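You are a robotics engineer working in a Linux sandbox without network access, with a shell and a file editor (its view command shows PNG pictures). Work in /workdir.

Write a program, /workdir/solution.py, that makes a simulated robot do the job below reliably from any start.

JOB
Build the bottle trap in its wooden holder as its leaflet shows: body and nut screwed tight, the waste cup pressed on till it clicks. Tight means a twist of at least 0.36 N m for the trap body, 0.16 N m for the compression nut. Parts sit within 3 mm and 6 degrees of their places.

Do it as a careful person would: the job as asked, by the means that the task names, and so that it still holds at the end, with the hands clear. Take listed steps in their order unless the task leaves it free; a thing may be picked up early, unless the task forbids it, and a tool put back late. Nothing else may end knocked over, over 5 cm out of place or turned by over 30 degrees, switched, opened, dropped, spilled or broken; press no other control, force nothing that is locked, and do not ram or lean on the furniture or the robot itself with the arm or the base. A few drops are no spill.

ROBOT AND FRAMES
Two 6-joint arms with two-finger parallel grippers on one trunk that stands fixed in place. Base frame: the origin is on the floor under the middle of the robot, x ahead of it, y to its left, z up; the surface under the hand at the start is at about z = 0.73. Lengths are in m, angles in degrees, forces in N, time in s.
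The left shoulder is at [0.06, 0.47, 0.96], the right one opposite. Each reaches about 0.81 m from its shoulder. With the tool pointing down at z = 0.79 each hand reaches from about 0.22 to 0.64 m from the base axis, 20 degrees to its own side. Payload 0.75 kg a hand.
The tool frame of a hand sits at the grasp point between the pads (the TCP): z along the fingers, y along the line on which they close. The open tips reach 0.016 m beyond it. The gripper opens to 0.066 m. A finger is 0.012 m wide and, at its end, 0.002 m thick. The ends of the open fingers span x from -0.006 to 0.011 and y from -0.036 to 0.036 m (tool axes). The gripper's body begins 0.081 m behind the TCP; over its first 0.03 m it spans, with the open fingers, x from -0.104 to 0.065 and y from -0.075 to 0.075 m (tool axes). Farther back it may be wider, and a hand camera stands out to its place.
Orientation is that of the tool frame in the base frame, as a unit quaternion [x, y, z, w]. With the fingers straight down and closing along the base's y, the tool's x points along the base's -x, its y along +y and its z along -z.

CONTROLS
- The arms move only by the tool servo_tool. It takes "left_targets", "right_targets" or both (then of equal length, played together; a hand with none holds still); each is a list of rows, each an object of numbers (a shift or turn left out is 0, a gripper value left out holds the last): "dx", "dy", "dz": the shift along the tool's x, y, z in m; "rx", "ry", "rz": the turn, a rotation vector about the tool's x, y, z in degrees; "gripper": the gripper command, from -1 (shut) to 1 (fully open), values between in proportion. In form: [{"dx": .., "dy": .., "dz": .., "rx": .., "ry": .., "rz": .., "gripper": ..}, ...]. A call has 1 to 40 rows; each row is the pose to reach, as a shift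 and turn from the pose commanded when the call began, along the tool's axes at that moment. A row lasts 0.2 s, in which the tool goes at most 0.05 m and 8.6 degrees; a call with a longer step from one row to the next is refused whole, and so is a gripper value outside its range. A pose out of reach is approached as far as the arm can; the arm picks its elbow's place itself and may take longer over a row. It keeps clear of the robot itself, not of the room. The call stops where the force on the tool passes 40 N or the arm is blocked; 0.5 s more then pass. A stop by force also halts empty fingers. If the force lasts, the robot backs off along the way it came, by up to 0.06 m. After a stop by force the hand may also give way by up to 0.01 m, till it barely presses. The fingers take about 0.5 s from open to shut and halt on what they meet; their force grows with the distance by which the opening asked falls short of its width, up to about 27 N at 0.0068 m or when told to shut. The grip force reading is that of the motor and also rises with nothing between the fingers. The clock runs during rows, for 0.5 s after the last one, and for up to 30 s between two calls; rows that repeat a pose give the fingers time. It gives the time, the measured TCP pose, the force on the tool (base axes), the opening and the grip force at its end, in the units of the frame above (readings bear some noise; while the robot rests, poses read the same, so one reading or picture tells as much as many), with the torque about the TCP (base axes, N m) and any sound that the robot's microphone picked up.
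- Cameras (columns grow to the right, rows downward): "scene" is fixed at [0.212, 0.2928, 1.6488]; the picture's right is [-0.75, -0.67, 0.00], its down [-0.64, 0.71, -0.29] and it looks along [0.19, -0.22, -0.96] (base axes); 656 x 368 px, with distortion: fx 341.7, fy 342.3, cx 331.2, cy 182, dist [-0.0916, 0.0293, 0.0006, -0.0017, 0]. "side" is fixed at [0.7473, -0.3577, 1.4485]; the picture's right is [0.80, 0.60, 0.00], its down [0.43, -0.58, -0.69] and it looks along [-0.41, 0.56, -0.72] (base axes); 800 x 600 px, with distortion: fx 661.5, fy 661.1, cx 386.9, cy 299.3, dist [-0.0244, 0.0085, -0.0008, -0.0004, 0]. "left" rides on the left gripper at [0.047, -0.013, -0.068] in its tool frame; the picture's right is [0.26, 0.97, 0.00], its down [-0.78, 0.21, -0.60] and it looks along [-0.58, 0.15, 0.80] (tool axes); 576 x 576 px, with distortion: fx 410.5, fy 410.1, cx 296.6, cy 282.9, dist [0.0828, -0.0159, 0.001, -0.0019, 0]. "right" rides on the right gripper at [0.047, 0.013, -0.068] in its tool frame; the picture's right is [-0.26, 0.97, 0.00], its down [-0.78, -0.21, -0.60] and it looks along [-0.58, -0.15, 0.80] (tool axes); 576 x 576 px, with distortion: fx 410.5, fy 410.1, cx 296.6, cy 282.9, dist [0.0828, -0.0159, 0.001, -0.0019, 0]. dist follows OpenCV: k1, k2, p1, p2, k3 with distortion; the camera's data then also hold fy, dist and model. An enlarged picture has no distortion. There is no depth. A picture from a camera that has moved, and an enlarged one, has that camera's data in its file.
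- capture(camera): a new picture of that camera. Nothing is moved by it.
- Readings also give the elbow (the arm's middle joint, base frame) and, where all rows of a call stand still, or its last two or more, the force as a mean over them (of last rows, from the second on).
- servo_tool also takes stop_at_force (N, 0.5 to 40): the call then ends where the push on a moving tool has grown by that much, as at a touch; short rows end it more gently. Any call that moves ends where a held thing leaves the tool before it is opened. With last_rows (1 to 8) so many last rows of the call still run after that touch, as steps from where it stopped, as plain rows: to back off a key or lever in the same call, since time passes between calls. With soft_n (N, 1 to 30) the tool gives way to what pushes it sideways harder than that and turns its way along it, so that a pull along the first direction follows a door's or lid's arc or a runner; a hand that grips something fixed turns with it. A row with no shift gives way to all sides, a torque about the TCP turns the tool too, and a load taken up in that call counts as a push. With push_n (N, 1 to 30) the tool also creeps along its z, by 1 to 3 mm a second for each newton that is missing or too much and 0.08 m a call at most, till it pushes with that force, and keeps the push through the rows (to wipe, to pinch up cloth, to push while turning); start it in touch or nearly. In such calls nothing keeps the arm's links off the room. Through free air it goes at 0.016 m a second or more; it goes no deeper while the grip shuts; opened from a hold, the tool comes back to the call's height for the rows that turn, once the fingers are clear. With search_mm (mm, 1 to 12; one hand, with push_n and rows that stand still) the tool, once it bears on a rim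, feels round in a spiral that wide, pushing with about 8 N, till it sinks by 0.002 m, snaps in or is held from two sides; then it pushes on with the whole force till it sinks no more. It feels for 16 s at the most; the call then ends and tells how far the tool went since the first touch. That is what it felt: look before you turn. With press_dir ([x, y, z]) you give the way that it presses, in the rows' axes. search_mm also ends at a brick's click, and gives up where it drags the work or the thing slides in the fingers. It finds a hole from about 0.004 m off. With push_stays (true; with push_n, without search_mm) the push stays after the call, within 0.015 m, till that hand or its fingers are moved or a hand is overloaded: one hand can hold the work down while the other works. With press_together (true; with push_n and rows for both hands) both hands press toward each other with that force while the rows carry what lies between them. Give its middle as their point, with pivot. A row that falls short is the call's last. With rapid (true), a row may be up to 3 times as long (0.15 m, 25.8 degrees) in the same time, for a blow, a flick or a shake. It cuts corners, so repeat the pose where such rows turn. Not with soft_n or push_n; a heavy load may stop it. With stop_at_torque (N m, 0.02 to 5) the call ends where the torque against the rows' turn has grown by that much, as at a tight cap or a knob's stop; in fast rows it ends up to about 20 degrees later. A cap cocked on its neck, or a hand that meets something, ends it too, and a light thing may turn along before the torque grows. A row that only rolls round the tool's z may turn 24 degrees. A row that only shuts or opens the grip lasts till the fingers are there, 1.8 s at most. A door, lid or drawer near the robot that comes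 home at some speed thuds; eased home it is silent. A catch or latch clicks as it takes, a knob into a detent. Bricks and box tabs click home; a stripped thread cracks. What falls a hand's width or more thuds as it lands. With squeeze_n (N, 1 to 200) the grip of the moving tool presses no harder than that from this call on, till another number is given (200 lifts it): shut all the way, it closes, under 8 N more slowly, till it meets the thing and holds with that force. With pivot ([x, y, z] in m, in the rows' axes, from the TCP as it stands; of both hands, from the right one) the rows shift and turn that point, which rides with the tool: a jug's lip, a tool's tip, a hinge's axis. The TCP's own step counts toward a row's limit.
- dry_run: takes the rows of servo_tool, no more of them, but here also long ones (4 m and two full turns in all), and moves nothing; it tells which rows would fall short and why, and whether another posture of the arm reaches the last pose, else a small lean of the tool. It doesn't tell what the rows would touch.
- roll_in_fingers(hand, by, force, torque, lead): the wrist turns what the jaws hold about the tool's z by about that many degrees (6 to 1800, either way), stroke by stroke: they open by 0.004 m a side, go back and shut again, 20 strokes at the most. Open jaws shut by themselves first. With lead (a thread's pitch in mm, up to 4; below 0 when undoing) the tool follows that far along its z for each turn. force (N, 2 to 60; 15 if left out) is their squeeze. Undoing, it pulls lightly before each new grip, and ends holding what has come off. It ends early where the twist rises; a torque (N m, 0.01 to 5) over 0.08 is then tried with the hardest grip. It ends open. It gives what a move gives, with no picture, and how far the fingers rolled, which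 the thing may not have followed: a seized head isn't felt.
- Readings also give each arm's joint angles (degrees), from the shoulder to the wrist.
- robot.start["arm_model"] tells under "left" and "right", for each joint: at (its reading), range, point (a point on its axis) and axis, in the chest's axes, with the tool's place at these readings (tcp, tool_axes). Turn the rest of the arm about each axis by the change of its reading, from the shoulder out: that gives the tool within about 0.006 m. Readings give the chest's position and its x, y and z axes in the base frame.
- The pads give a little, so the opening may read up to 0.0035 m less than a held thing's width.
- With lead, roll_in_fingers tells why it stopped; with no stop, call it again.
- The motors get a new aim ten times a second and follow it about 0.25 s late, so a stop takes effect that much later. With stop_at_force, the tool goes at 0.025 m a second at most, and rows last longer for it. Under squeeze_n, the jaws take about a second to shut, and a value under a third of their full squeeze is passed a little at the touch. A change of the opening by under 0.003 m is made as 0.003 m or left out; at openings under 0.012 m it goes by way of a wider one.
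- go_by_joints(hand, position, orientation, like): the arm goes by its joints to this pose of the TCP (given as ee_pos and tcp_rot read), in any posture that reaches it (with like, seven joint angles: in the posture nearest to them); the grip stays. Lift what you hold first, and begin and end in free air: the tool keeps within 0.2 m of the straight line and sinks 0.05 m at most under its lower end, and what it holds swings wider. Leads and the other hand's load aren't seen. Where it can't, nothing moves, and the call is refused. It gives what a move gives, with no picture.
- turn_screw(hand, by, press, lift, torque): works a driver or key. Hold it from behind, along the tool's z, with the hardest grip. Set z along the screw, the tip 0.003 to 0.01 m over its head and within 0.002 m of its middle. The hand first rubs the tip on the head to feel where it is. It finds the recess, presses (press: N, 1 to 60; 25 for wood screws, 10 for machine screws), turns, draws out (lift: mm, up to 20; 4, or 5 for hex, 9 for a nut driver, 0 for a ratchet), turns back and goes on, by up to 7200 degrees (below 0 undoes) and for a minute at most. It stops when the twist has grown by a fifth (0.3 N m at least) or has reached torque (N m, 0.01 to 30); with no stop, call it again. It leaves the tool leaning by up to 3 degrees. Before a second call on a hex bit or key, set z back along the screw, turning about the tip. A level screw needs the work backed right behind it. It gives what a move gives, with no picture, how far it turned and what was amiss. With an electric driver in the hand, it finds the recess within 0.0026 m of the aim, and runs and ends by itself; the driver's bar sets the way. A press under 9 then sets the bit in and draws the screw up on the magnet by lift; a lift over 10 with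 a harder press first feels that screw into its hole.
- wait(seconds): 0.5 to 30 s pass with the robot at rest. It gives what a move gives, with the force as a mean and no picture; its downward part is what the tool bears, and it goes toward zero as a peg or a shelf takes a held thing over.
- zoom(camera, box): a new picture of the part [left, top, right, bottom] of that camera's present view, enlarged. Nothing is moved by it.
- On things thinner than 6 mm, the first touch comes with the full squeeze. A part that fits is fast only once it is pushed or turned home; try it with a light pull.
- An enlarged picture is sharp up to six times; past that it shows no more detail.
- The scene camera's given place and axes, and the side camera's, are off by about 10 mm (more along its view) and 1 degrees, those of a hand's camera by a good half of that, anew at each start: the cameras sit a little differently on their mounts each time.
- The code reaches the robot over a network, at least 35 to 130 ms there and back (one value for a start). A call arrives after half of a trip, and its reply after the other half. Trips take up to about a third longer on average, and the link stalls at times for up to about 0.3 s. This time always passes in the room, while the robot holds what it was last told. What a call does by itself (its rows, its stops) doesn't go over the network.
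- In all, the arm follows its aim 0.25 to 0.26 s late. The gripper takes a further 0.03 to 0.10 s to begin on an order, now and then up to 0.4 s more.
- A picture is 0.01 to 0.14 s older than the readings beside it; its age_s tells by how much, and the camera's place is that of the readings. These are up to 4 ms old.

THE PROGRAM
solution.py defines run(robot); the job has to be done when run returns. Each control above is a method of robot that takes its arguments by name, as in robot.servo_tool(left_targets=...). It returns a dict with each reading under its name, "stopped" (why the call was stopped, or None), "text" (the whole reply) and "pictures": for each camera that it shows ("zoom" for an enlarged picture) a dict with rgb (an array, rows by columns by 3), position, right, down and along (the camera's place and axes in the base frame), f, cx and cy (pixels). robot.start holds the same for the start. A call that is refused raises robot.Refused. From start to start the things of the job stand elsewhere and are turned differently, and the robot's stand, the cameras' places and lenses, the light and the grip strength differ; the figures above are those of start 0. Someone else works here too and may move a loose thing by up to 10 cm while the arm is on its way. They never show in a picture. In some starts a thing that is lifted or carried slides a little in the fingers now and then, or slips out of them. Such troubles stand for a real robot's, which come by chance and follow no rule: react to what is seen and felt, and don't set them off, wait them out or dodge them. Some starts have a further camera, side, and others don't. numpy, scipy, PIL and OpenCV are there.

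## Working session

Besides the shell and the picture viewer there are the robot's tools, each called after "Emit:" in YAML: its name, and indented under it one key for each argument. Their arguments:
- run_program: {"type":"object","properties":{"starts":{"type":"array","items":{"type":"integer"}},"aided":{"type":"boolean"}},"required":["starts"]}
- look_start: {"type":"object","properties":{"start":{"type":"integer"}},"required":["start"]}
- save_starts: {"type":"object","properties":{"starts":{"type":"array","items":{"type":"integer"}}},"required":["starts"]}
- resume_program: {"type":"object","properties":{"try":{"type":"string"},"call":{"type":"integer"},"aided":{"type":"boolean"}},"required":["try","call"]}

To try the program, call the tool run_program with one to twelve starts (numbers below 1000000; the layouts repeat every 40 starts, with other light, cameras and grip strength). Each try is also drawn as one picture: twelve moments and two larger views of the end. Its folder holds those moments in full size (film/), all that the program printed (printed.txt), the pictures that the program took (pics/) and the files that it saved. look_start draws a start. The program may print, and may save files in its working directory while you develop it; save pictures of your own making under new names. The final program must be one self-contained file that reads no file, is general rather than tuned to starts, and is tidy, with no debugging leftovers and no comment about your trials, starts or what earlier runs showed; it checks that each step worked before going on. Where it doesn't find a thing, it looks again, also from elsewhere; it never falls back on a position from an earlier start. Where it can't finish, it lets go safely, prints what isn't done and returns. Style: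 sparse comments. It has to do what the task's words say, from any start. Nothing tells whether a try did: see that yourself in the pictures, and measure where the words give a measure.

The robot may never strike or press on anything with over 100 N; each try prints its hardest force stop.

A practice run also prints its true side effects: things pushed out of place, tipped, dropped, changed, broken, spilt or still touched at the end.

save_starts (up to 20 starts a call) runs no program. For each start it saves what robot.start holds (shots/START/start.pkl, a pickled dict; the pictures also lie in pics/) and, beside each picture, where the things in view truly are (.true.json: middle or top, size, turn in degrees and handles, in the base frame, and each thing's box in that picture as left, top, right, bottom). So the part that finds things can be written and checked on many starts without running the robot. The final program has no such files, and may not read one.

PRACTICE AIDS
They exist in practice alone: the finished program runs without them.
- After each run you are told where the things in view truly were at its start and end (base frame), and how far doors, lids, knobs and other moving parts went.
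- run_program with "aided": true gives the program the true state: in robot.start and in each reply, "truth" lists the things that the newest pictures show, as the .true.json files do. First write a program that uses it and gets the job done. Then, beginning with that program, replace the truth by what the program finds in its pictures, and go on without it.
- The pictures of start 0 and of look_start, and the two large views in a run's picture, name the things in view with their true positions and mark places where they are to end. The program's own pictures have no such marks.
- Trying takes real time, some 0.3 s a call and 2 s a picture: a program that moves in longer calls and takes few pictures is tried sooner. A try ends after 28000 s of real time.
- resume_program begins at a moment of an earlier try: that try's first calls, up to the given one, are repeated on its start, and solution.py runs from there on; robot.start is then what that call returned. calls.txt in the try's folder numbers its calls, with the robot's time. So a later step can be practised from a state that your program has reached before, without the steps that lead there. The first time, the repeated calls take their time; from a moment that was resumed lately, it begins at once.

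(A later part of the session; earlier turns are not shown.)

```bash
cd /workdir; wc -l src/*.py; cat src/p0_geo.py src/p1_vision.py
```

```text
   93 src/p0_geo.py
  346 src/p1_vision.py
  200 src/p2_arm.py
   99 src/p3_hand.py
  189 src/p4_survey.py
  257 src/p5_plan.py
  208 src/p6_job.py
 1392 total
from collections import namedtuple
from contextlib import contextmanager, suppress
from functools import cached_property

import cv2
import numpy as np
from numpy.linalg import inv, norm
from scipy.optimize import least_squares
from scipy.spatial import ConvexHull
from scipy.spatial.transform import Rotation

MM = 1e-3
DEG = np.pi / 180
UP = np.array([0.0, 0.0, 1.0])
TABLE = 0.73


class Trouble(Exception):
    """A step did not work out."""


# ---------------------------------------------------------------- geometry

def pose(R=np.eye(3), p=(0, 0, 0)):
    T = np.eye(4)
    T[:3, :3], T[:3, 3] = R, p
    return T


def shift(x=0.0, y=0.0, z=0.0):
    return pose(p=(x, y, z))


def spin(axis, angle):
    """Turns about a coordinate axis, for any array of angles."""
    c, s = np.cos(angle), np.sin(angle)
    i, j = (axis + 1) % 3, (axis + 2) % 3
    T = np.zeros(np.shape(angle) + (4, 4))
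    T[..., axis, axis] = T[..., 3, 3] = 1
    T[..., i, i] = T[..., j, j] = c
    T[..., j, i], T[..., i, j] = s, -s
    return T


def rot(v):
    return Rotation.from_rotvec(v).as_matrix()


def rotvec(R):
    return Rotation.from_matrix(R).as_rotvec()


def twist(d):
    return pose(rot(d[3:]), d[:3])


def untwist(T):
    return np.concatenate([T[..., :3, 3], rotvec(T[..., :3, :3])], -1)


def apply(T, P):
    return np.asarray(P) @ np.swapaxes(T[..., :3, :3], -1, -2) + (T[..., None, :3, 3] if T.ndim > 2 else T[:3, 3])


def unit(v):
    return v / (norm(v, axis=-1, keepdims=True) + 1e-12)


def wrap(angle, period=2 * np.pi):
    return (angle + period / 2) % period - period / 2


def heading(v):
    return np.arctan2(v[..., 1], v[..., 0])


def lean_of(T):
    return np.arccos(np.clip(T[..., 2, 2], -1, 1))


def align(a, b):
    """The shortest turn that takes direction a to direction b."""
    c = np.cross(a, b)
    return rot(unit(c) * np.arctan2(norm(c), a @ b))


def between(A, B, t):
    return pose(rot(t * rotvec(B[:3, :3] @ A[:3, :3].T)) @ A[:3, :3], A[:3, 3] + t * (B[:3, 3] - A[:3, 3]))


def pointing(azimuth, lean, roll):
    """Tool axes: fingers leaning from straight down toward an azimuth, then rolled."""
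    return spin(2, azimuth) @ spin(1, np.pi - lean) @ spin(2, roll)
from p0_geo import *


# ------------------------------------------------------------------ shapes
# Sizes are given in mm. A shape is a list of solids; each yields edge points and blocks rays.

def along(segments, step):
    points, tangents = [np.zeros((0, 3))], [np.zeros((0, 3))]
    for p, q in segments:
        count = max(1, int(norm(q - p) / step))
        points.append(p + (np.arange(count)[:, None] + 0.5) / count * (q - p))
        tangents.append(np.tile(unit(q - p), (count, 1)))
    return np.vstack(points), np.vstack(tangents)


class Lathe:
    """A turned solid: its (r, z) outline and the rings of it that show as edges."""

    CELL = 0.2 * MM

    def __init__(self, outline, rings):
        self.outline, self.rings = np.array(outline) * MM, np.array(rings) * MM
        self.radius, self.top = self.outline.max(0)
        self.bottom = self.outline[:, 1].min()
        cells = (self.outline - [0, self.bottom - MM]) / self.CELL
        section = np.zeros((int(cells[:, 1].max()) + 6, int(cells[:, 0].max()) + 6), np.uint8)
        cv2.fillPoly(section, [np.round(cells * 16).astype(np.int32)], 1, shift=4)
        self.section = cv2.erode(section, np.ones((5, 5), np.uint8)).astype(bool)
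        self.hull = ConvexHull(np.vstack([self.outline, self.outline * [-1, 1]])).equations

    def edges(self, eye, step):
        sides = []
        for (r0, z0), (r1, z1) in zip(self.outline[:-1], self.outline[1:]):
            if z1 - z0 > 2.5 * MM and r0 > 0:
                cosine = (r0 + (r1 - r0) / (z1 - z0) * (eye[2] - z0)) / (norm(eye[:2]) + 1e-9)
                if abs(cosine) < 1:
                    for a in heading(eye) + np.array([-1, 1]) * np.arccos(cosine):
                        out = np.array([np.cos(a), np.sin(a), 0])
                        sides.append((r0 * out + z0 * UP, r1 * out + z1 * UP))
        points, tangents = ([part] for part in along(sides, step))
        for r, z in self.rings:
            a = np.linspace(0, 2 * np.pi, max(12, int(2 * np.pi * r / step)), endpoint=False)
            points.append(np.c_[r * np.cos(a), r * np.sin(a), 0 * a + z])
            tangents.append(np.c_[-np.sin(a), np.cos(a), 0 * a])
        return np.vstack(points), np.vstack(tangents)

    def blocks(self, P, eye):
        ray, size = unit(eye - P), np.hypot(self.radius, (self.top - self.bottom) / 2)
        to_middle = (self.top + self.bottom) / 2 * UP - P
        closest = (to_middle * ray).sum(1)
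        near = norm(to_middle - closest[:, None] * ray, axis=1) < size
        t = np.maximum(closest[near] - size, 0)[:, None] + np.arange(0, 2 * size, 0.8 * MM)
        X = P[near, None] + ray[near, None] * t[..., None]
        row = np.clip(((X[..., 2] - self.bottom + MM) / self.CELL + 0.5).astype(int), 0, len(self.section) - 1)
        column = (np.hypot(X[..., 0], X[..., 1]) / self.CELL + 0.5).astype(int)
        near[near] = self.section[row, np.minimum(column, self.section.shape[1] - 1)].any(1)
        return near

    def gap(self, P):
        return (np.c_[np.hypot(P[:, 0], P[:, 1]), P[:, 2]] @ self.hull[:, :2].T + self.hull[:, 2]).max(1)

    def corners(self):
        a = np.arange(16) * np.pi / 8
        return np.vstack([np.c_[r * np.cos(a), r * np.sin(a), 0 * a + z] for r, z in self.outline])


class Block:
    """The convex solid round some points (or none), with straight edges."""

    def __init__(self, points, segments=()):
        self.points, self.segments = np.reshape(points, (-1, 3)) * MM, np.array(segments) * MM
        self.faces = np.unique(ConvexHull(self.points).equations.round(7) if len(points) else [[0, 0, 0, 1.0]], axis=0)

    def edges(self, eye, step):
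        return along(self.segments, step)

    def blocks(self, P, eye):
        a, b = (X @ self.faces[:, :3].T + self.faces[:, 3] + 0.3 * MM for X in (P, eye))
        t = a / (a - b + 1e-12)
        return ~((a > 0) & (b > 0)).any(1) & (np.where(a > 0, t, 0).max(1) < np.where(b > 0, t, 1).min(1))

    def gap(self, P):
        return (P @ self.faces[:, :3].T + self.faces[:, 3]).max(1)

    def corners(self):
        return self.points


class Moved:
    """A solid in another place."""

    def __init__(self, solid, frame):
        self.solid, self.frame, self.back = solid, frame, inv(frame)

    def edges(self, eye, step):
        P, D = self.solid.edges(apply(self.back, eye), step)
        return apply(self.frame, P), D @ self.frame[:3, :3].T

    def blocks(self, P, eye):
        return self.solid.blocks(apply(self.back, P), apply(self.back, eye))

    def gap(self, P):
        return self.solid.gap(apply(self.back, P))

    def corners(self):
        return apply(self.frame, self.solid.corners())


def prism(polygon, bottom, top, shown='t', solid=True):
    """shown: edges at the (t)op, at the (b)ottom and (v)ertical ones."""
    low, high = (np.c_[polygon, np.full(len(polygon), z)] for z in (bottom, top))
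    edges = {'t': zip(high, np.roll(high, 1, 0)), 'b': zip(low, np.roll(low, 1, 0)), 'v': zip(low, high)}
    return Block(np.vstack([low, high]) if solid else [], [edge for kind in shown for edge in edges[kind]])


def hexagon(radius):
    a = np.arange(6) * np.pi / 3
    return radius * np.c_[np.cos(a), np.sin(a)]


def oblong(x, y):
    return [(x, -y), (x, y), (-x, y), (-x, -y)]


def ring(inner, outer, height):
    outline = [(inner, 0.8), (inner + 0.8, 0), (outer - 0.5, 0), (outer, 0.5), (outer, height - 0.5),
               (outer - 0.5, height), (inner + 0.8, height), (inner, height - 0.8)]
    return [Lathe(outline, [outline[k] for k in (0, 3, 4, 7)])]


def disc(radius, bottom, top):
    return Lathe([(0, bottom), (radius, bottom), (radius, top), (0, top)], [(radius, top)])


def finger_outline(width):
    segments = []
    for side in (-1, 1):
        y = width / MM / 2 - 0.2
        segments += [((-1.5, side * (y + 0.1), 15.1), (-13.3, side * (y + 3.36), -17.3)),
                     ((-0.5, side * y, 16), (7.8, side * y, 16)),
                     ((8.7, side * (y + 2.3), 15.1), (13.1, side * (y + 12.2), -7.3))]
    return [Block([], segments)]


def finger_solids(width):
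    """The fingers with some margin, for what they hide."""
    y = width / MM / 2
    return [Block([(x, side * (y + out), z) for z, xs, outs in ((18, (-2.5, 10), (-1.2, 3)), (-42, (-24, 22), (4, 32)))
                   for x in xs for out in outs]) for side in (-1, 1)]


OUTLET = shift(z=40 * MM) @ spin(1, np.pi / 2)
SHAPES = {
    'holder': [prism(oblong(54.95, 54.95), 0, 8), prism(hexagon(23.74), 10, 24, solid=False),
               Lathe([(0, 8), (41.8, 8), (41.8, 24), (0, 24)], [(41.8, 8), (41.8, 24)])]
    + [Moved(disc(3.6, 8, 8.5), shift(x * MM, y * MM)) for x, y in oblong(45, 45)],
    'bowl': [Lathe([(0, 20.4), (27.15, 20.4), (27.15, 39.8), (29, 39.8), (29, 43.8), (24.5, 43.8), (24.5, 58.8),
                    (23.4, 60), (21, 60), (21, 23), (0, 23)],
                   [(27.15, 20.4), (29, 39.8), (29, 43.8), (24.5, 58.8), (23.4, 60), (21, 60)]),
             prism(hexagon(23.2), 0, 20.4, 'bv')],
    'bowl seal': ring(25.2, 29.5, 4),
    'body': [Lathe([(26, 0), (28.9, 0), (29.6, 1), (29.6, 14), (29, 14), (29, 61), (26.2, 64.9), (20.9, 64.9), (20.9, 79),
                    (20, 80), (17, 80), (17, 62), (26, 62)],
                   [(26, 0), (29.1, 0.2), (29.6, 14), (29, 61), (26.2, 64.9), (20.1, 80), (17, 80)]),
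             Moved(Lathe([(15, 27), (17.55, 27), (17.55, 51.1), (17, 52.1), (15, 52.1)], [(17, 52.1), (15, 52.1)]), OUTLET)],
    'tube': [Lathe([(12.75, 0), (16, 0), (16, 66), (20, 66), (20, 68.1), (16, 68.1), (16, 104.6), (15.6, 105),
                    (12.75, 105)], [(16, 0.5), (20, 66), (20, 68.1), (16, 68.1), (16, 104.6), (12.75, 105)])],
    'tube seal': ring(16.4, 20.5, 6),
    'nut': [Lathe([(22, 0), (26.7, 0), (26.7, 23.4), (26.2, 24), (16.5, 24), (16.5, 21), (22, 21)],
                  [(26.7, 0.3), (26.4, 23.8), (16.5, 24), (16.5, 21)])],
    'cup': [Lathe([(16, 0), (19.5, 0), (19.5, 15), (27.9, 20.85), (27.9, 36), (30, 37), (30, 39), (25.8, 39),
                   (24.9, 23), (12, 17), (16, 17)], [(19.5, 0), (27.9, 20.85), (30, 39), (25.8, 39), (24.9, 23)])],
    'strainer': [Lathe([(0, 0), (23.5, 2.5), (23.5, 8.65), (2.9, 8.65), (2.9, 19.1), (6.85, 19.1), (6.85, 27.8),
                        (5.5, 28.8), (0, 28.8)], [(23.5, 2.5), (23.5, 8.65), (6.85, 19.1), (5.5, 28.8)])],
    'seal rest': [prism(oblong(35, 70), 0, 6), prism(oblong(12, 70), 6, 14)],
    'tube stand': [prism(oblong(30, 30), 0, 10), disc(11.5, 10, 34)],
    'soap tank': [Lathe([(0, 0), (23.5, 0), (23.5, 36), (20, 40), (13.3, 40), (13.3, 46), (9.5, 46), (9.5, 41),
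                         (0, 41)], [(23.5, 36), (13.3, 46), (9.5, 46)])],
    'drip dish': [Lathe([(0, 0), (37, 0), (37, 16), (31, 16), (31, 4), (0, 4)], [(37, 16), (31, 16), (31, 4)])],
    'bristle head': [disc(28, 0, 28), disc(11.5, 28, 39)],
    'tank cap': [disc(13.5, 0, 18)],
    'leaflet': [Block([(x, y, z) for x, z in ((0, 0), (193, 0), (96.5, 265)) for y in (-212, 212)])],
}
CORNERS = {name: np.vstack([solid.corners() for solid in shape]) for name, shape in SHAPES.items()}
MIDDLE = {name: (P.min(0) + P.max(0)) / 2 for name, P in CORNERS.items()}
RADIUS = {name: norm(P - MIDDLE[name], axis=1).max() for name, P in CORNERS.items()}


# ------------------------------------------------------------------ vision

class View:
    """An undistorted picture, its camera's pose, and the things (shape, pose) that may hide others in it."""

    def __init__(self, picture, camera=None, screens=()):
        given = Rotation.from_matrix(np.c_[picture['right'], picture['down'], picture['along']]).as_matrix()
        self.given = pose(given, picture['position'])
        self.camera = self.given if camera is None else camera
        self.screens = list(screens)
        self.f, self.centre, rgb = float(picture['f']), np.array([picture['cx'], picture['cy']]), picture['rgb']
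        self.size = np.array(rgb.shape[1::-1])
        self.valid = picture.get('valid', np.ones(rgb.shape[:2], np.uint8))
        if 'dist' in picture:
            lens, plain = (np.array([[self.f, 0, self.centre[0]], [0, fy, self.centre[1]], [0, 0, 1]])
                           for fy in (picture['fy'], self.f))
            maps = cv2.initUndistortRectifyMap(lens, np.array(picture['dist'], float), None, plain,
                                               rgb.shape[1::-1], cv2.CV_32FC1)
            rgb = cv2.remap(rgb, *maps, cv2.INTER_CUBIC, borderMode=cv2.BORDER_REPLICATE)
            self.valid = cv2.remap(self.valid, *maps, cv2.INTER_NEAREST)
        self.valid = cv2.erode(self.valid, np.ones((7, 7), np.uint8), borderValue=0)
        self.rgb = rgb
        r, g, b = np.moveaxis(np.log(cv2.GaussianBlur(rgb.astype(np.float32), (0, 0), 0.8) + 25), 2, 0)
        self.tones = np.dstack([(r + g + b) / 3, r - b, g - (r + b) / 2])

    @property
    def eye(self):
        return self.camera[:3, 3]

    @cached_property
    def ridges(self):
        """For each of twelve directions, a blurred map of the edges that run that way."""
        tones = cv2.GaussianBlur(self.tones, (0, 0), 0.9)
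        gx, gy = cv2.Sobel(tones, -1, 1, 0) / 8, cv2.Sobel(tones, -1, 0, 1) / 8
        xx, xy, yy = (gx * gx).sum(2), (gx * gy).sum(2), (gy * gy).sum(2)
        maps = []
        for c, s in np.float32([np.cos(np.arange(12) * np.pi / 12), np.sin(np.arange(12) * np.pi / 12)]).T:
            across = xx * s * s - 2 * xy * s * c + yy * c * c
            edge = self.valid * across / (across + 12 * (xx + yy - across) + 0.015 ** 2)
            maps.append(cv2.GaussianBlur(cv2.dilate(edge, np.ones((3, 3))), (0, 0), 1.5))
        return np.array(maps)

    @cached_property
    def backdrop(self):
        return np.median(self.tones[::4, ::4][self.valid[::4, ::4] > 0], 0)

    def directions(self, P, D):
        return np.round(heading(self.pixels(P + 1e-4 * D) - self.pixels(P)) / np.pi * 12).astype(int) % 12

    def pixels(self, P):
        X = apply(inv(self.camera), P)
        return X[..., :2] / np.maximum(X[..., 2:], 1e-3) * self.f + self.centre

    def rays(self, pixels):
        uv = (np.asarray(pixels) - self.centre) / self.f
        return unit(np.concatenate([uv, np.ones_like(uv[..., :1])], -1)) @ self.camera[:3, :3].T

    def shows(self, P):
        u = np.clip(self.pixels(P), 0, self.size - 1).astype(int)
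        return self.valid[u[..., 1], u[..., 0]] > 0

    def open_to(self, P, things):
        seen = np.ones(len(P), bool)
        for shape, place in things:
            back = inv(place)
            for solid in shape:
                seen[seen] = ~solid.blocks(apply(back, P[seen]), apply(back, self.eye))
        return seen

    def outline(self, shape, T, spacing=5):
        """Points and tangents of the edges of a thing that this view shows, and their share of those facing it."""
        eye = apply(inv(T), self.eye)
        step = max(spacing * norm(eye) / self.f, 0.8 * MM)
        P, D = (np.vstack(column) for column in zip(*(solid.edges(eye, step) for solid in shape)))
        P, D = apply(T, P), D @ T[:3, :3].T
        facing = self.open_to(P, [(shape, T)])
        seen = facing & self.shows(P)
        seen[seen] = self.open_to(P[seen], self.screens)
        return P[seen], D[seen], seen.sum() / max(facing.sum(), 1)

    def scan(self, P, D, reach):
        """Looks across each edge point: the pixel shift per metre, the offsets of edges found, and their strengths."""
        u = self.pixels(P)
        tangent = unit(self.pixels(P + 1e-4 * D) - u)
        normal = np.c_[-tangent[:, 1], tangent[:, 0]]
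        steps = np.arange(-reach - 1, reach + 1.01, 0.5)
        profile = 0
        for aside in (-2, 0, 2):
            at = (u[:, None] + normal[:, None] * steps[:, None] + aside * tangent[:, None]).astype(np.float32)
            profile += cv2.remap(self.tones, at[..., 0], at[..., 1], cv2.INTER_CUBIC, borderMode=cv2.BORDER_REPLICATE)
        slope = norm(profile[:, 2:] - profile[:, :-2], axis=2) / 3
        a, b, c = slope[:, :-2], slope[:, 1:-1], slope[:, 2:]
        peak = (b > a) & (b >= c)
        offsets = steps[2:-2] + np.where(peak, 0.25 * (a - c) / np.minimum(a - 2 * b + c, -1e-9), 0)
        X = apply(inv(self.camera), P)
        gain = np.c_[normal, -(normal * X[:, :2]).sum(1) / X[:, 2]] * self.f / X[:, 2:] @ self.camera[:3, :3].T
        return gain, offsets, peak * b ** 2 / (b ** 2 + 0.02 ** 2)


Fit = namedtuple('Fit', 'pose score count share information')


def fit(views, shape, T, spread, reaches=(12, 5, 3), prior=None):
    """Moves a shape onto the edges in the views. spread: how unsure its pose is, as a twist in its own axes."""
    prior, stiffness = T if prior is None else prior, np.diag(np.array(spread, float) ** -2)
    for reach in reaches:
        rows = []
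        for view in views:
            P, D, share = view.outline(shape, T)
            if len(P):
                gain, offsets, strength = view.scan(P, D, reach)
                gain = gain @ T[:3, :3]
                rows.append((np.c_[gain, np.cross(apply(inv(T), P), gain)], offsets, strength))
        if not rows:
            return Fit(T, 0.0, 0, 0.0, np.zeros((6, 6)))
        J, offsets, strength = (np.vstack(column) for column in zip(*rows))
        so_far, d = untwist(inv(prior) @ T), np.zeros(6)
        for blur in np.geomspace(reach / 2, max(0.6, reach / 6), 8):
            gaps = offsets - (J @ d)[:, None]
            votes = strength * np.exp(-0.5 * (gaps / blur) ** 2)
            total = votes.sum(1)
            weighted = J.T * (0.3 * total / (total + 0.2) / blur ** 2)
            pull = weighted @ ((votes * gaps).sum(1) / (total + 1e-12))
            d += np.linalg.solve(weighted @ J + stiffness, pull - stiffness @ (so_far + d))
        T = T @ twist(d)
    hits = (strength * np.exp(-0.5 * (offsets - (J @ d)[:, None]) ** 2)).max(1)
    return Fit(T, hits.mean(), len(hits), share, weighted @ J)


def peaks(votes, count, apart):
    votes = votes.copy()
    for _ in range(count):
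        y, x = np.unravel_index(votes.argmax(), votes.shape)
        cv2.circle(votes, (int(x), int(y)), apart, 0, -1)
        yield x, y


def slide(view, shape, T, radius, count=1):
    """The best matches of a shape's outline within so many pixels, as sight lines through its middle."""
    P, D, _ = view.outline(shape, T, 6)
    if len(P) < 8:
        return T[:3, 3], []
    ridges = np.pad(view.ridges, [(0, 0), (radius, radius), (radius, radius)])
    votes = np.zeros((2 * radius + 1, 2 * radius + 1), np.float32)
    for k, (x, y) in zip(view.directions(P, D), np.round(view.pixels(P)).astype(int)):
        votes += ridges[k, y:y + 2 * radius + 1, x:x + 2 * radius + 1]
    middle = P.mean(0)
    return middle, [view.rays(view.pixels(middle) + [x - radius, y - radius]) for x, y in peaks(votes, count, 8)]


def search(view, shape, T, spread, span, level=False, count=3):
    """Fits a shape that may be up to span away from T, sideways in the view or else on its level."""
    radius = int(span * view.f / norm(T[:3, 3] - view.eye)) + 2
    middle, rays = slide(view, shape, T, radius, count)
    sight, starts = middle - view.eye, [T]
    for ray in rays:
        starts.append(shift(*ray * (sight[2] / ray[2] if level else norm(sight)) - sight) @ T)
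    return max((fit([view], shape, S, spread) for S in starts), key=lambda found: found.score)
```

```bash
cd /workdir; cat src/p2_arm.py src/p3_hand.py
```

```text
from p0_geo import *


# -------------------------------------------------------------------- arms

class Arm:
    """One arm: kinematics with a learnt error model, and motion that allows for joint friction."""

    JOINTS = [0, 1, 3, 4, 5, 6]
    # joint offsets, sag, base shift and turn, camera shift and turn
    SPREAD = np.r_[np.array([0.5, 0.5, 0.5, 3, 1.5, 1]) * DEG, [0.3 * DEG] * 3, 20 * MM, 20 * MM, 6 * MM, 0.1 * DEG, 0.1 * DEG, 2 * DEG,
                   [0.5 * MM] * 3, [0.4 * DEG] * 3]

    def __init__(self, robot, side):
        self.robot, self.side = robot, side
        self.sign = 1 if side == 'left' else -1
        model = robot.start['arm_model'][side]
        points = apply(pose(np.array(robot.start['chest axes']).T, robot.start['chest position']),
                       np.vstack([model['point'], model['tcp']]))
        self.shoulder = points[1]
        self.upper, self.fore, self.hand = (norm(points[b] - points[a]) for a, b in ((1, 3), (3, 5), (5, 7)))
        rise = points[3] - points[1]
        self.mirror = np.where([1, 0, 0, 1, 0, 1], -np.sign(model['axis'][0][2]), 1)
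        waist, pitch = np.radians(model['at'][:2]) * self.mirror[:2]
        self.bend = np.arctan2(rise[0] * np.cos(waist) - rise[1] * np.sin(waist), rise[2]) - pitch
        self.limits = np.radians(model['range'])[self.JOINTS]
        self.error = np.zeros(len(self.SPREAD))
        right, along = np.array([0.2564 * self.sign, 0.9666, 0]), np.array([-0.5779, 0.1531 * self.sign, 0.8016])
        self.mount = pose(Rotation.from_matrix(np.c_[right, np.cross(along, right), along]).as_matrix(),
                          [0.0476, -0.0126 * self.sign, -0.0683])
        self.sightings = []
        self.trim = np.zeros(6)
        self.read(robot.start)
        self.sync()

    # kinematics

    def chain(self, q):
        """Elbow, wrist and tool frames of the ideal arm."""
        q = np.moveaxis(np.asarray(q), -1, 0)
        elbow = shift(*self.shoulder) @ spin(2, -q[0]) @ spin(1, q[1] + self.bend) @ shift(z=self.upper)
        wrist = elbow @ spin(1, q[2] - self.bend) @ shift(z=self.fore) @ spin(2, -q[3])
        return elbow, wrist, wrist @ spin(1, q[4]) @ spin(2, -q[5]) @ shift(z=self.hand)

    def ideal(self, q):
        return self.chain(q)[2]

    def ideal_joints(self, T):
        w = T[..., :3, 3] - self.hand * T[..., :3, 2] - self.shoulder
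        d = norm(w, axis=-1)
        knee = np.arccos(np.clip((d ** 2 - self.upper ** 2 - self.fore ** 2) / (2 * self.upper * self.fore), -1, 1))
        q0, q2 = -heading(w), knee + self.bend
        q1 = (np.arccos(w[..., 2] / d) - self.bend
              - np.arctan2(self.fore * np.sin(knee), self.upper + self.fore * np.cos(knee)))
        R = spin(1, -q1 - q2) @ spin(2, q0) @ T
        return np.stack([q0, q1, q2, -heading(R[..., 2]), lean_of(R), -np.arctan2(R[..., 2, 1], -R[..., 2, 0])], -1)

    def levers(self, q):
        """How far out the elbow, the wrist and the tool are from the shoulder."""
        out = spin(2, -np.asarray(q)[..., 0])[..., :3, 0]
        return [((T[..., :3, 3] - self.shoulder) * out).sum(-1) for T in self.chain(q)]

    def offsets(self, q, error):
        e, w, t = self.levers(q)
        zero = 0 * e
        return error[:6] + np.stack([zero, error[6] * (e + w + t), error[7] * (w + t - 2 * e), zero,
                                     error[8] * 3 * (t - w), zero], -1)

    def stand(self, error):
        return shift(*self.shoulder) @ twist(error[9:15]) @ shift(*-self.shoulder)

    def tool_at(self, q, error=None):
        error = self.error if error is None else error
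        return self.stand(error) @ self.ideal(q + self.offsets(q, error))

    def joints_for(self, T):
        q = self.ideal_joints(inv(self.stand(self.error)) @ T)
        return q - self.offsets(q, self.error)

    def reaches(self, q, margin=1.5 * DEG):
        inside = ((q > self.limits[:, 0] + margin) & (q < self.limits[:, 1] - margin)).all(-1)
        return (inside & (q[..., 2] > self.bend + 14 * DEG) & (q[..., 2] < 140 * DEG) & (np.abs(q[..., 3]) < 110 * DEG)
                & (q[..., 4] > 8 * DEG))

    def jacobian(self, q, point=(0, 0, 0)):
        T = self.ideal(q + np.vstack([np.zeros(6), 1e-6 * np.eye(6)])) @ shift(*point)
        return np.c_[T[1:, :3, 3] - T[0, :3, 3], rotvec(T[1:, :3, :3] @ T[0, :3, :3].T)].T / 1e-6

    @property
    def tool(self):
        return self.tool_at(self.q)

    @property
    def camera(self):
        return self.mount @ twist(self.error[15:])

    def calibrate(self, loose=False):
        """Fits the error model to all sightings; loose: the camera's place on the hand is not yet known."""
        q, seen, place, weight = (np.array(column) for column in zip(*self.sightings))
        spread = self.SPREAD.copy()
        spread[15:18] *= 8 if loose else 1

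        def misfit(x):
            error = x * spread
            D = inv(place) @ self.tool_at(q, error) @ self.mount @ twist(error[15:]) @ inv(seen) @ place
            return np.r_[np.einsum('nij,nj->ni', weight, untwist(D)).ravel(), x]

        self.error = least_squares(misfit, self.error / spread, loss='soft_l1').x * spread

    # readings

    def read(self, reply):
        self.reply = reply
        self.width = reply[self.side + '_grip_width']
        T = pose(Rotation.from_quat(reply[self.side + '_tcp_rot']).as_matrix(), reply[self.side + '_ee_pos'])
        q = np.radians(reply[self.side + '_joint angles'])[self.JOINTS] * self.mirror
        F, scale = self.ideal(q), np.r_[[0.15 * MM] * 3, [0.05 * DEG] * 3]
        J = self.jacobian(q) / scale[:, None]
        gap = np.r_[T[:3, 3] - F[:3, 3], rotvec(T[:3, :3] @ F[:3, :3].T)] / scale
        self.q = q + np.linalg.solve(J.T @ J + np.eye(6) / (0.05 * DEG) ** 2, J.T @ gap)
        return reply

    def rest(self, seconds=0.5):
        return self.read(self.robot.wait(seconds=seconds))

    # motion

    def friction(self, q):
        """How far the command has to lead each joint to move it backward (row 0) or forward (row 1)."""
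        e, w, t = self.levers(q)
        side = 0.39 * np.sin(q[1] + q[2]) * np.sin(q[3]) * np.sin(q[4])
        back = [-0.17, -0.6 - 2.6 * e - 3.1 * w, -0.8, side - 0.18, -0.25 - 1.5 * (t - w), -0.2]
        forth = [0.15, 0.44 - 0.9 * e - 0.55 * w - 0.5 * t, 0.04, side + 0.18, 0.25 - 1.5 * (t - w), 0.2]
        return np.radians([back, forth]) + self.trim

    def sync(self):
        """Sets the command afresh, in the middle of the friction band, where it is no longer known."""
        self.aim = self.q + self.friction(self.q).mean(0)
        T = self.ideal(self.aim)
        with suppress(self.robot.Refused):
            self.read(self.robot.go_by_joints(hand=self.side, position=T[:3, 3].tolist(),
                                              orientation=Rotation.from_matrix(T[:3, :3]).as_quat().tolist(),
                                              like=np.insert(self.q * self.mirror / DEG, 2, 0).tolist()))

    def row_size(self, path):
        """How many rows each step of a joint path is worth."""
        T = self.ideal(path)
        steps = untwist(inv(T[:-1]) @ T[1:])
        return np.maximum(norm(steps[:, :3], axis=1) / (45 * MM), norm(steps[:, 3:], axis=1) / (8.2 * DEG))

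    def send(self, aims, grip=None, **options):
        """Plays joint commands as rows of servo_tool. Returns why they ended early, if they did."""
        aims = np.vstack([self.aim, aims])
        aims = np.vstack([np.linspace(a, b, int(size) + 2)[1:]
                          for a, b, size in zip(aims, aims[1:], self.row_size(aims))])
        for first in range(0, len(aims), 40):
            steps = untwist(inv(self.ideal(self.aim)) @ self.ideal(aims[first:first + 40]))
            rows = [dict(zip(('dx', 'dy', 'dz', 'rx', 'ry', 'rz'), np.r_[d[:3], d[3:] / DEG].tolist())) for d in steps]
            if grip is not None:
                rows = [dict(row, gripper=float(np.clip(grip / 0.033 - 1, -1, 1))) for row in rows]
            reply = self.read(self.robot.servo_tool(**{self.side + '_targets': rows}, **options))
            self.aim = aims[first + len(rows) - 1].copy()
            halt = reply['stopped'] or next((key for key in reply if key.startswith(self.side + ' hand')), None)
            if halt:
                self.sync()
                if 'stop_at_torque' not in options:
                    raise Trouble('the %s arm was stopped: %s' % (self.side, halt))
                return halt

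    def follow(self, path, extra=0.0, **options):
        """Takes the joints along a path, the command leading each by its friction."""
        at, lead, way, aims = self.q.copy(), self.aim - self.q, np.zeros(6), []
        for q in path:
            moving = np.abs(q - at) > 0.04 * DEG
            way = np.where(moving, np.sign(q - at), way)
            band = self.friction(q) + extra
            wanted = np.where(way > 0, band[1], np.where(way < 0, band[0], np.clip(lead, *band)))
            if np.abs(wanted - lead).max() > 0.5 * DEG:
                aims += [at + (lead + wanted) / 2, at + wanted]
            lead, at = wanted, np.where(moving, q, at)
            aims.append(at + lead)
        return self.send(aims + aims[-1:], **options)

    def path_to(self, T, step=15 * MM, turn=5 * DEG):
        A = self.tool
        count = int(max(norm(T[:3, 3] - A[:3, 3]) / step, norm(rotvec(T[:3, :3] @ A[:3, :3].T)) / turn)) + 1
        return self.joints_for(np.array([between(A, T, (k + 1) / count) for k in range(count)]))

    def line(self, T, step=15 * MM, **options):
        return self.follow(self.path_to(T, step), **options)

    def sweep(self, a, b):
        """The straight way through joint space, in steps that one row can make."""
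        path = a + np.linspace(0, 1, 201)[:, None] * (b - a)
        gone = np.r_[0, np.cumsum(np.maximum(1.25 * self.row_size(path), np.abs(b - a).max() / 200 / (9 * DEG)))]
        return path[np.searchsorted(gone, np.linspace(0, gone[-1], int(gone[-1]) + 2)[1:] - 1e-9)]

    def travel(self, q, **options):
        self.trim = np.zeros(6)
        return self.follow(self.sweep(self.q, q), **options)
from p1_vision import *
from p2_arm import *


# ------------------------------------------------------------------- hands

OPEN = 66 * MM
PADS = shift(3.6 * MM, 0, 14.7 * MM)


def frame_in(lens, camera, point, radius):
    """The zoom box that shows a ball round a point."""
    size, X = np.array(lens['rgb'].shape[1::-1]), apply(inv(camera), point)
    half = size / 2 * np.clip(2 * radius * lens['f'] / X[2] / size.min(), 1 / 6, 1)
    middle = np.clip(X[:2] / X[2] * lens['f'] + [lens['cx'], lens['cy']], half, size - half)
    return np.r_[middle - half, middle + half].tolist()


class Hand(Arm):
    """An arm with its gripper and camera."""

    STIFFNESS = np.array([118, 126, 196, 33, 86, 20.0])

    def __init__(self, robot, side):
        super().__init__(robot, side)
        self.lens, self.load = robot.start['pictures'][side], None

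    def look(self, point=None, radius=None, screens=()):
        camera = self.tool @ self.camera
        if point is None:
            picture = self.robot.capture(camera=self.side)['pictures'][self.side]
        else:
            box = frame_in(self.lens, camera, point, radius)
            picture = self.robot.zoom(camera=self.side, box=box)['pictures']['zoom']
        return View(picture, camera, [(finger_solids(self.width), self.tool)] + list(screens))

    def find_mount(self, views):
        """Places the camera on the hand by where it sees the open fingers."""
        rgb = np.median([view.rgb for view in views], 0).astype(np.uint8)
        view = View(dict({key: self.lens[key] for key in ('position', 'right', 'down', 'along', 'f', 'cx', 'cy')},
                         rgb=rgb), self.mount)
        found = max((search(view, finger_outline(self.width), shift(z=z * MM), [5 * MM] * 3 + [1e-4] * 3, 14 * MM)
                     for z in (-7, 0, 7)), key=lambda found: found.score)
        self.mount = inv(found.pose) @ self.mount
        return found.score

    def sight(self, q, view, found, place):
        """Notes where the camera was, from its view of a fixed thing whose place is known."""
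        seen = place @ inv(found.pose) @ view.camera
        cover = inv(found.information + np.eye(6)) + np.diag([0.2 * MM] * 3 + [0.08 * DEG] * 3) ** 2
        self.sightings.append((q, seen, place, np.linalg.cholesky(inv(cover)).T))

    def grip(self, width, rows=1, **options):
        return self.send([self.aim] * rows, width, **options)

    def relax(self):
        """Centres the command in the friction band, so that the arm doesn't creep."""
        middle = self.q + self.friction(self.q).mean(0)
        self.send([(self.aim + middle) / 2, middle])

    def miss(self, T, point):
        return apply(self.tool, point) - apply(T, point)

    def steer(self, T, point, weights=(1, 1, 1)):
        """Goes to a pose nearby, and trims the command by what is still missing there."""
        self.line(T)
        gap = np.r_[-self.miss(T, point) * weights, rotvec(T[:3, :3] @ self.tool[:3, :3].T)]
        J = self.jacobian(self.q, point)
        self.trim = np.clip(self.trim + 0.3 * np.linalg.solve(J.T @ J + 1e-3 * np.eye(6), J.T @ gap),
                            -0.5 * DEG, 0.5 * DEG)

    def settle(self, T, point=PADS[:3, 3], within=(0.5 * MM, 0.5 * MM, 1.5 * MM), tries=8):
        for _ in range(tries):
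            if norm(self.miss(T, point) / within) < 1:
                break
            self.steer(T, point)

    def lower(self, T, point, step=2.5 * MM, patience=3, feel=0.0):
        """Lets the tool down to a pose in small steps; where it is held up, it feels about. Returns what is left."""
        lowest, stalls = self.miss(T, point)[2], 0
        while lowest > 0 and stalls < patience:
            aside = feel * np.sqrt(max(stalls - 1, 0)) * np.array([np.cos(2.4 * stalls), np.sin(2.4 * stalls)])
            height = max(lowest - step, -0.5 * MM) - min(stalls, 3) * MM
            self.steer(shift(*aside, height) @ T, point, (1, 1, 0))
            height = self.miss(T, point)[2]
            lowest, stalls = min(lowest, height), 0 if height < lowest - 0.7 * MM else stalls + 1
        return lowest

    def strain(self, force, point):
        """The lead on the joints that makes the tool bear on something with a force."""
        torque = self.jacobian(self.q, point)[:3].T @ force
        band = self.friction(self.q)
        share = np.clip(torque / self.STIFFNESS / (0.3 * DEG), -1, 1)
        return torque / self.STIFFNESS + band.mean(0) + share * (band[1] - band[0]) / 2

    def effort(self):
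        """The joint torques that the motors exert beyond the arm's weight."""
        wrench = np.r_[self.reply[self.side + '_wrist_force'], self.reply[self.side + '_torque']]
        return -self.jacobian(self.q, (0, 0, -self.hand)).T @ wrench
```

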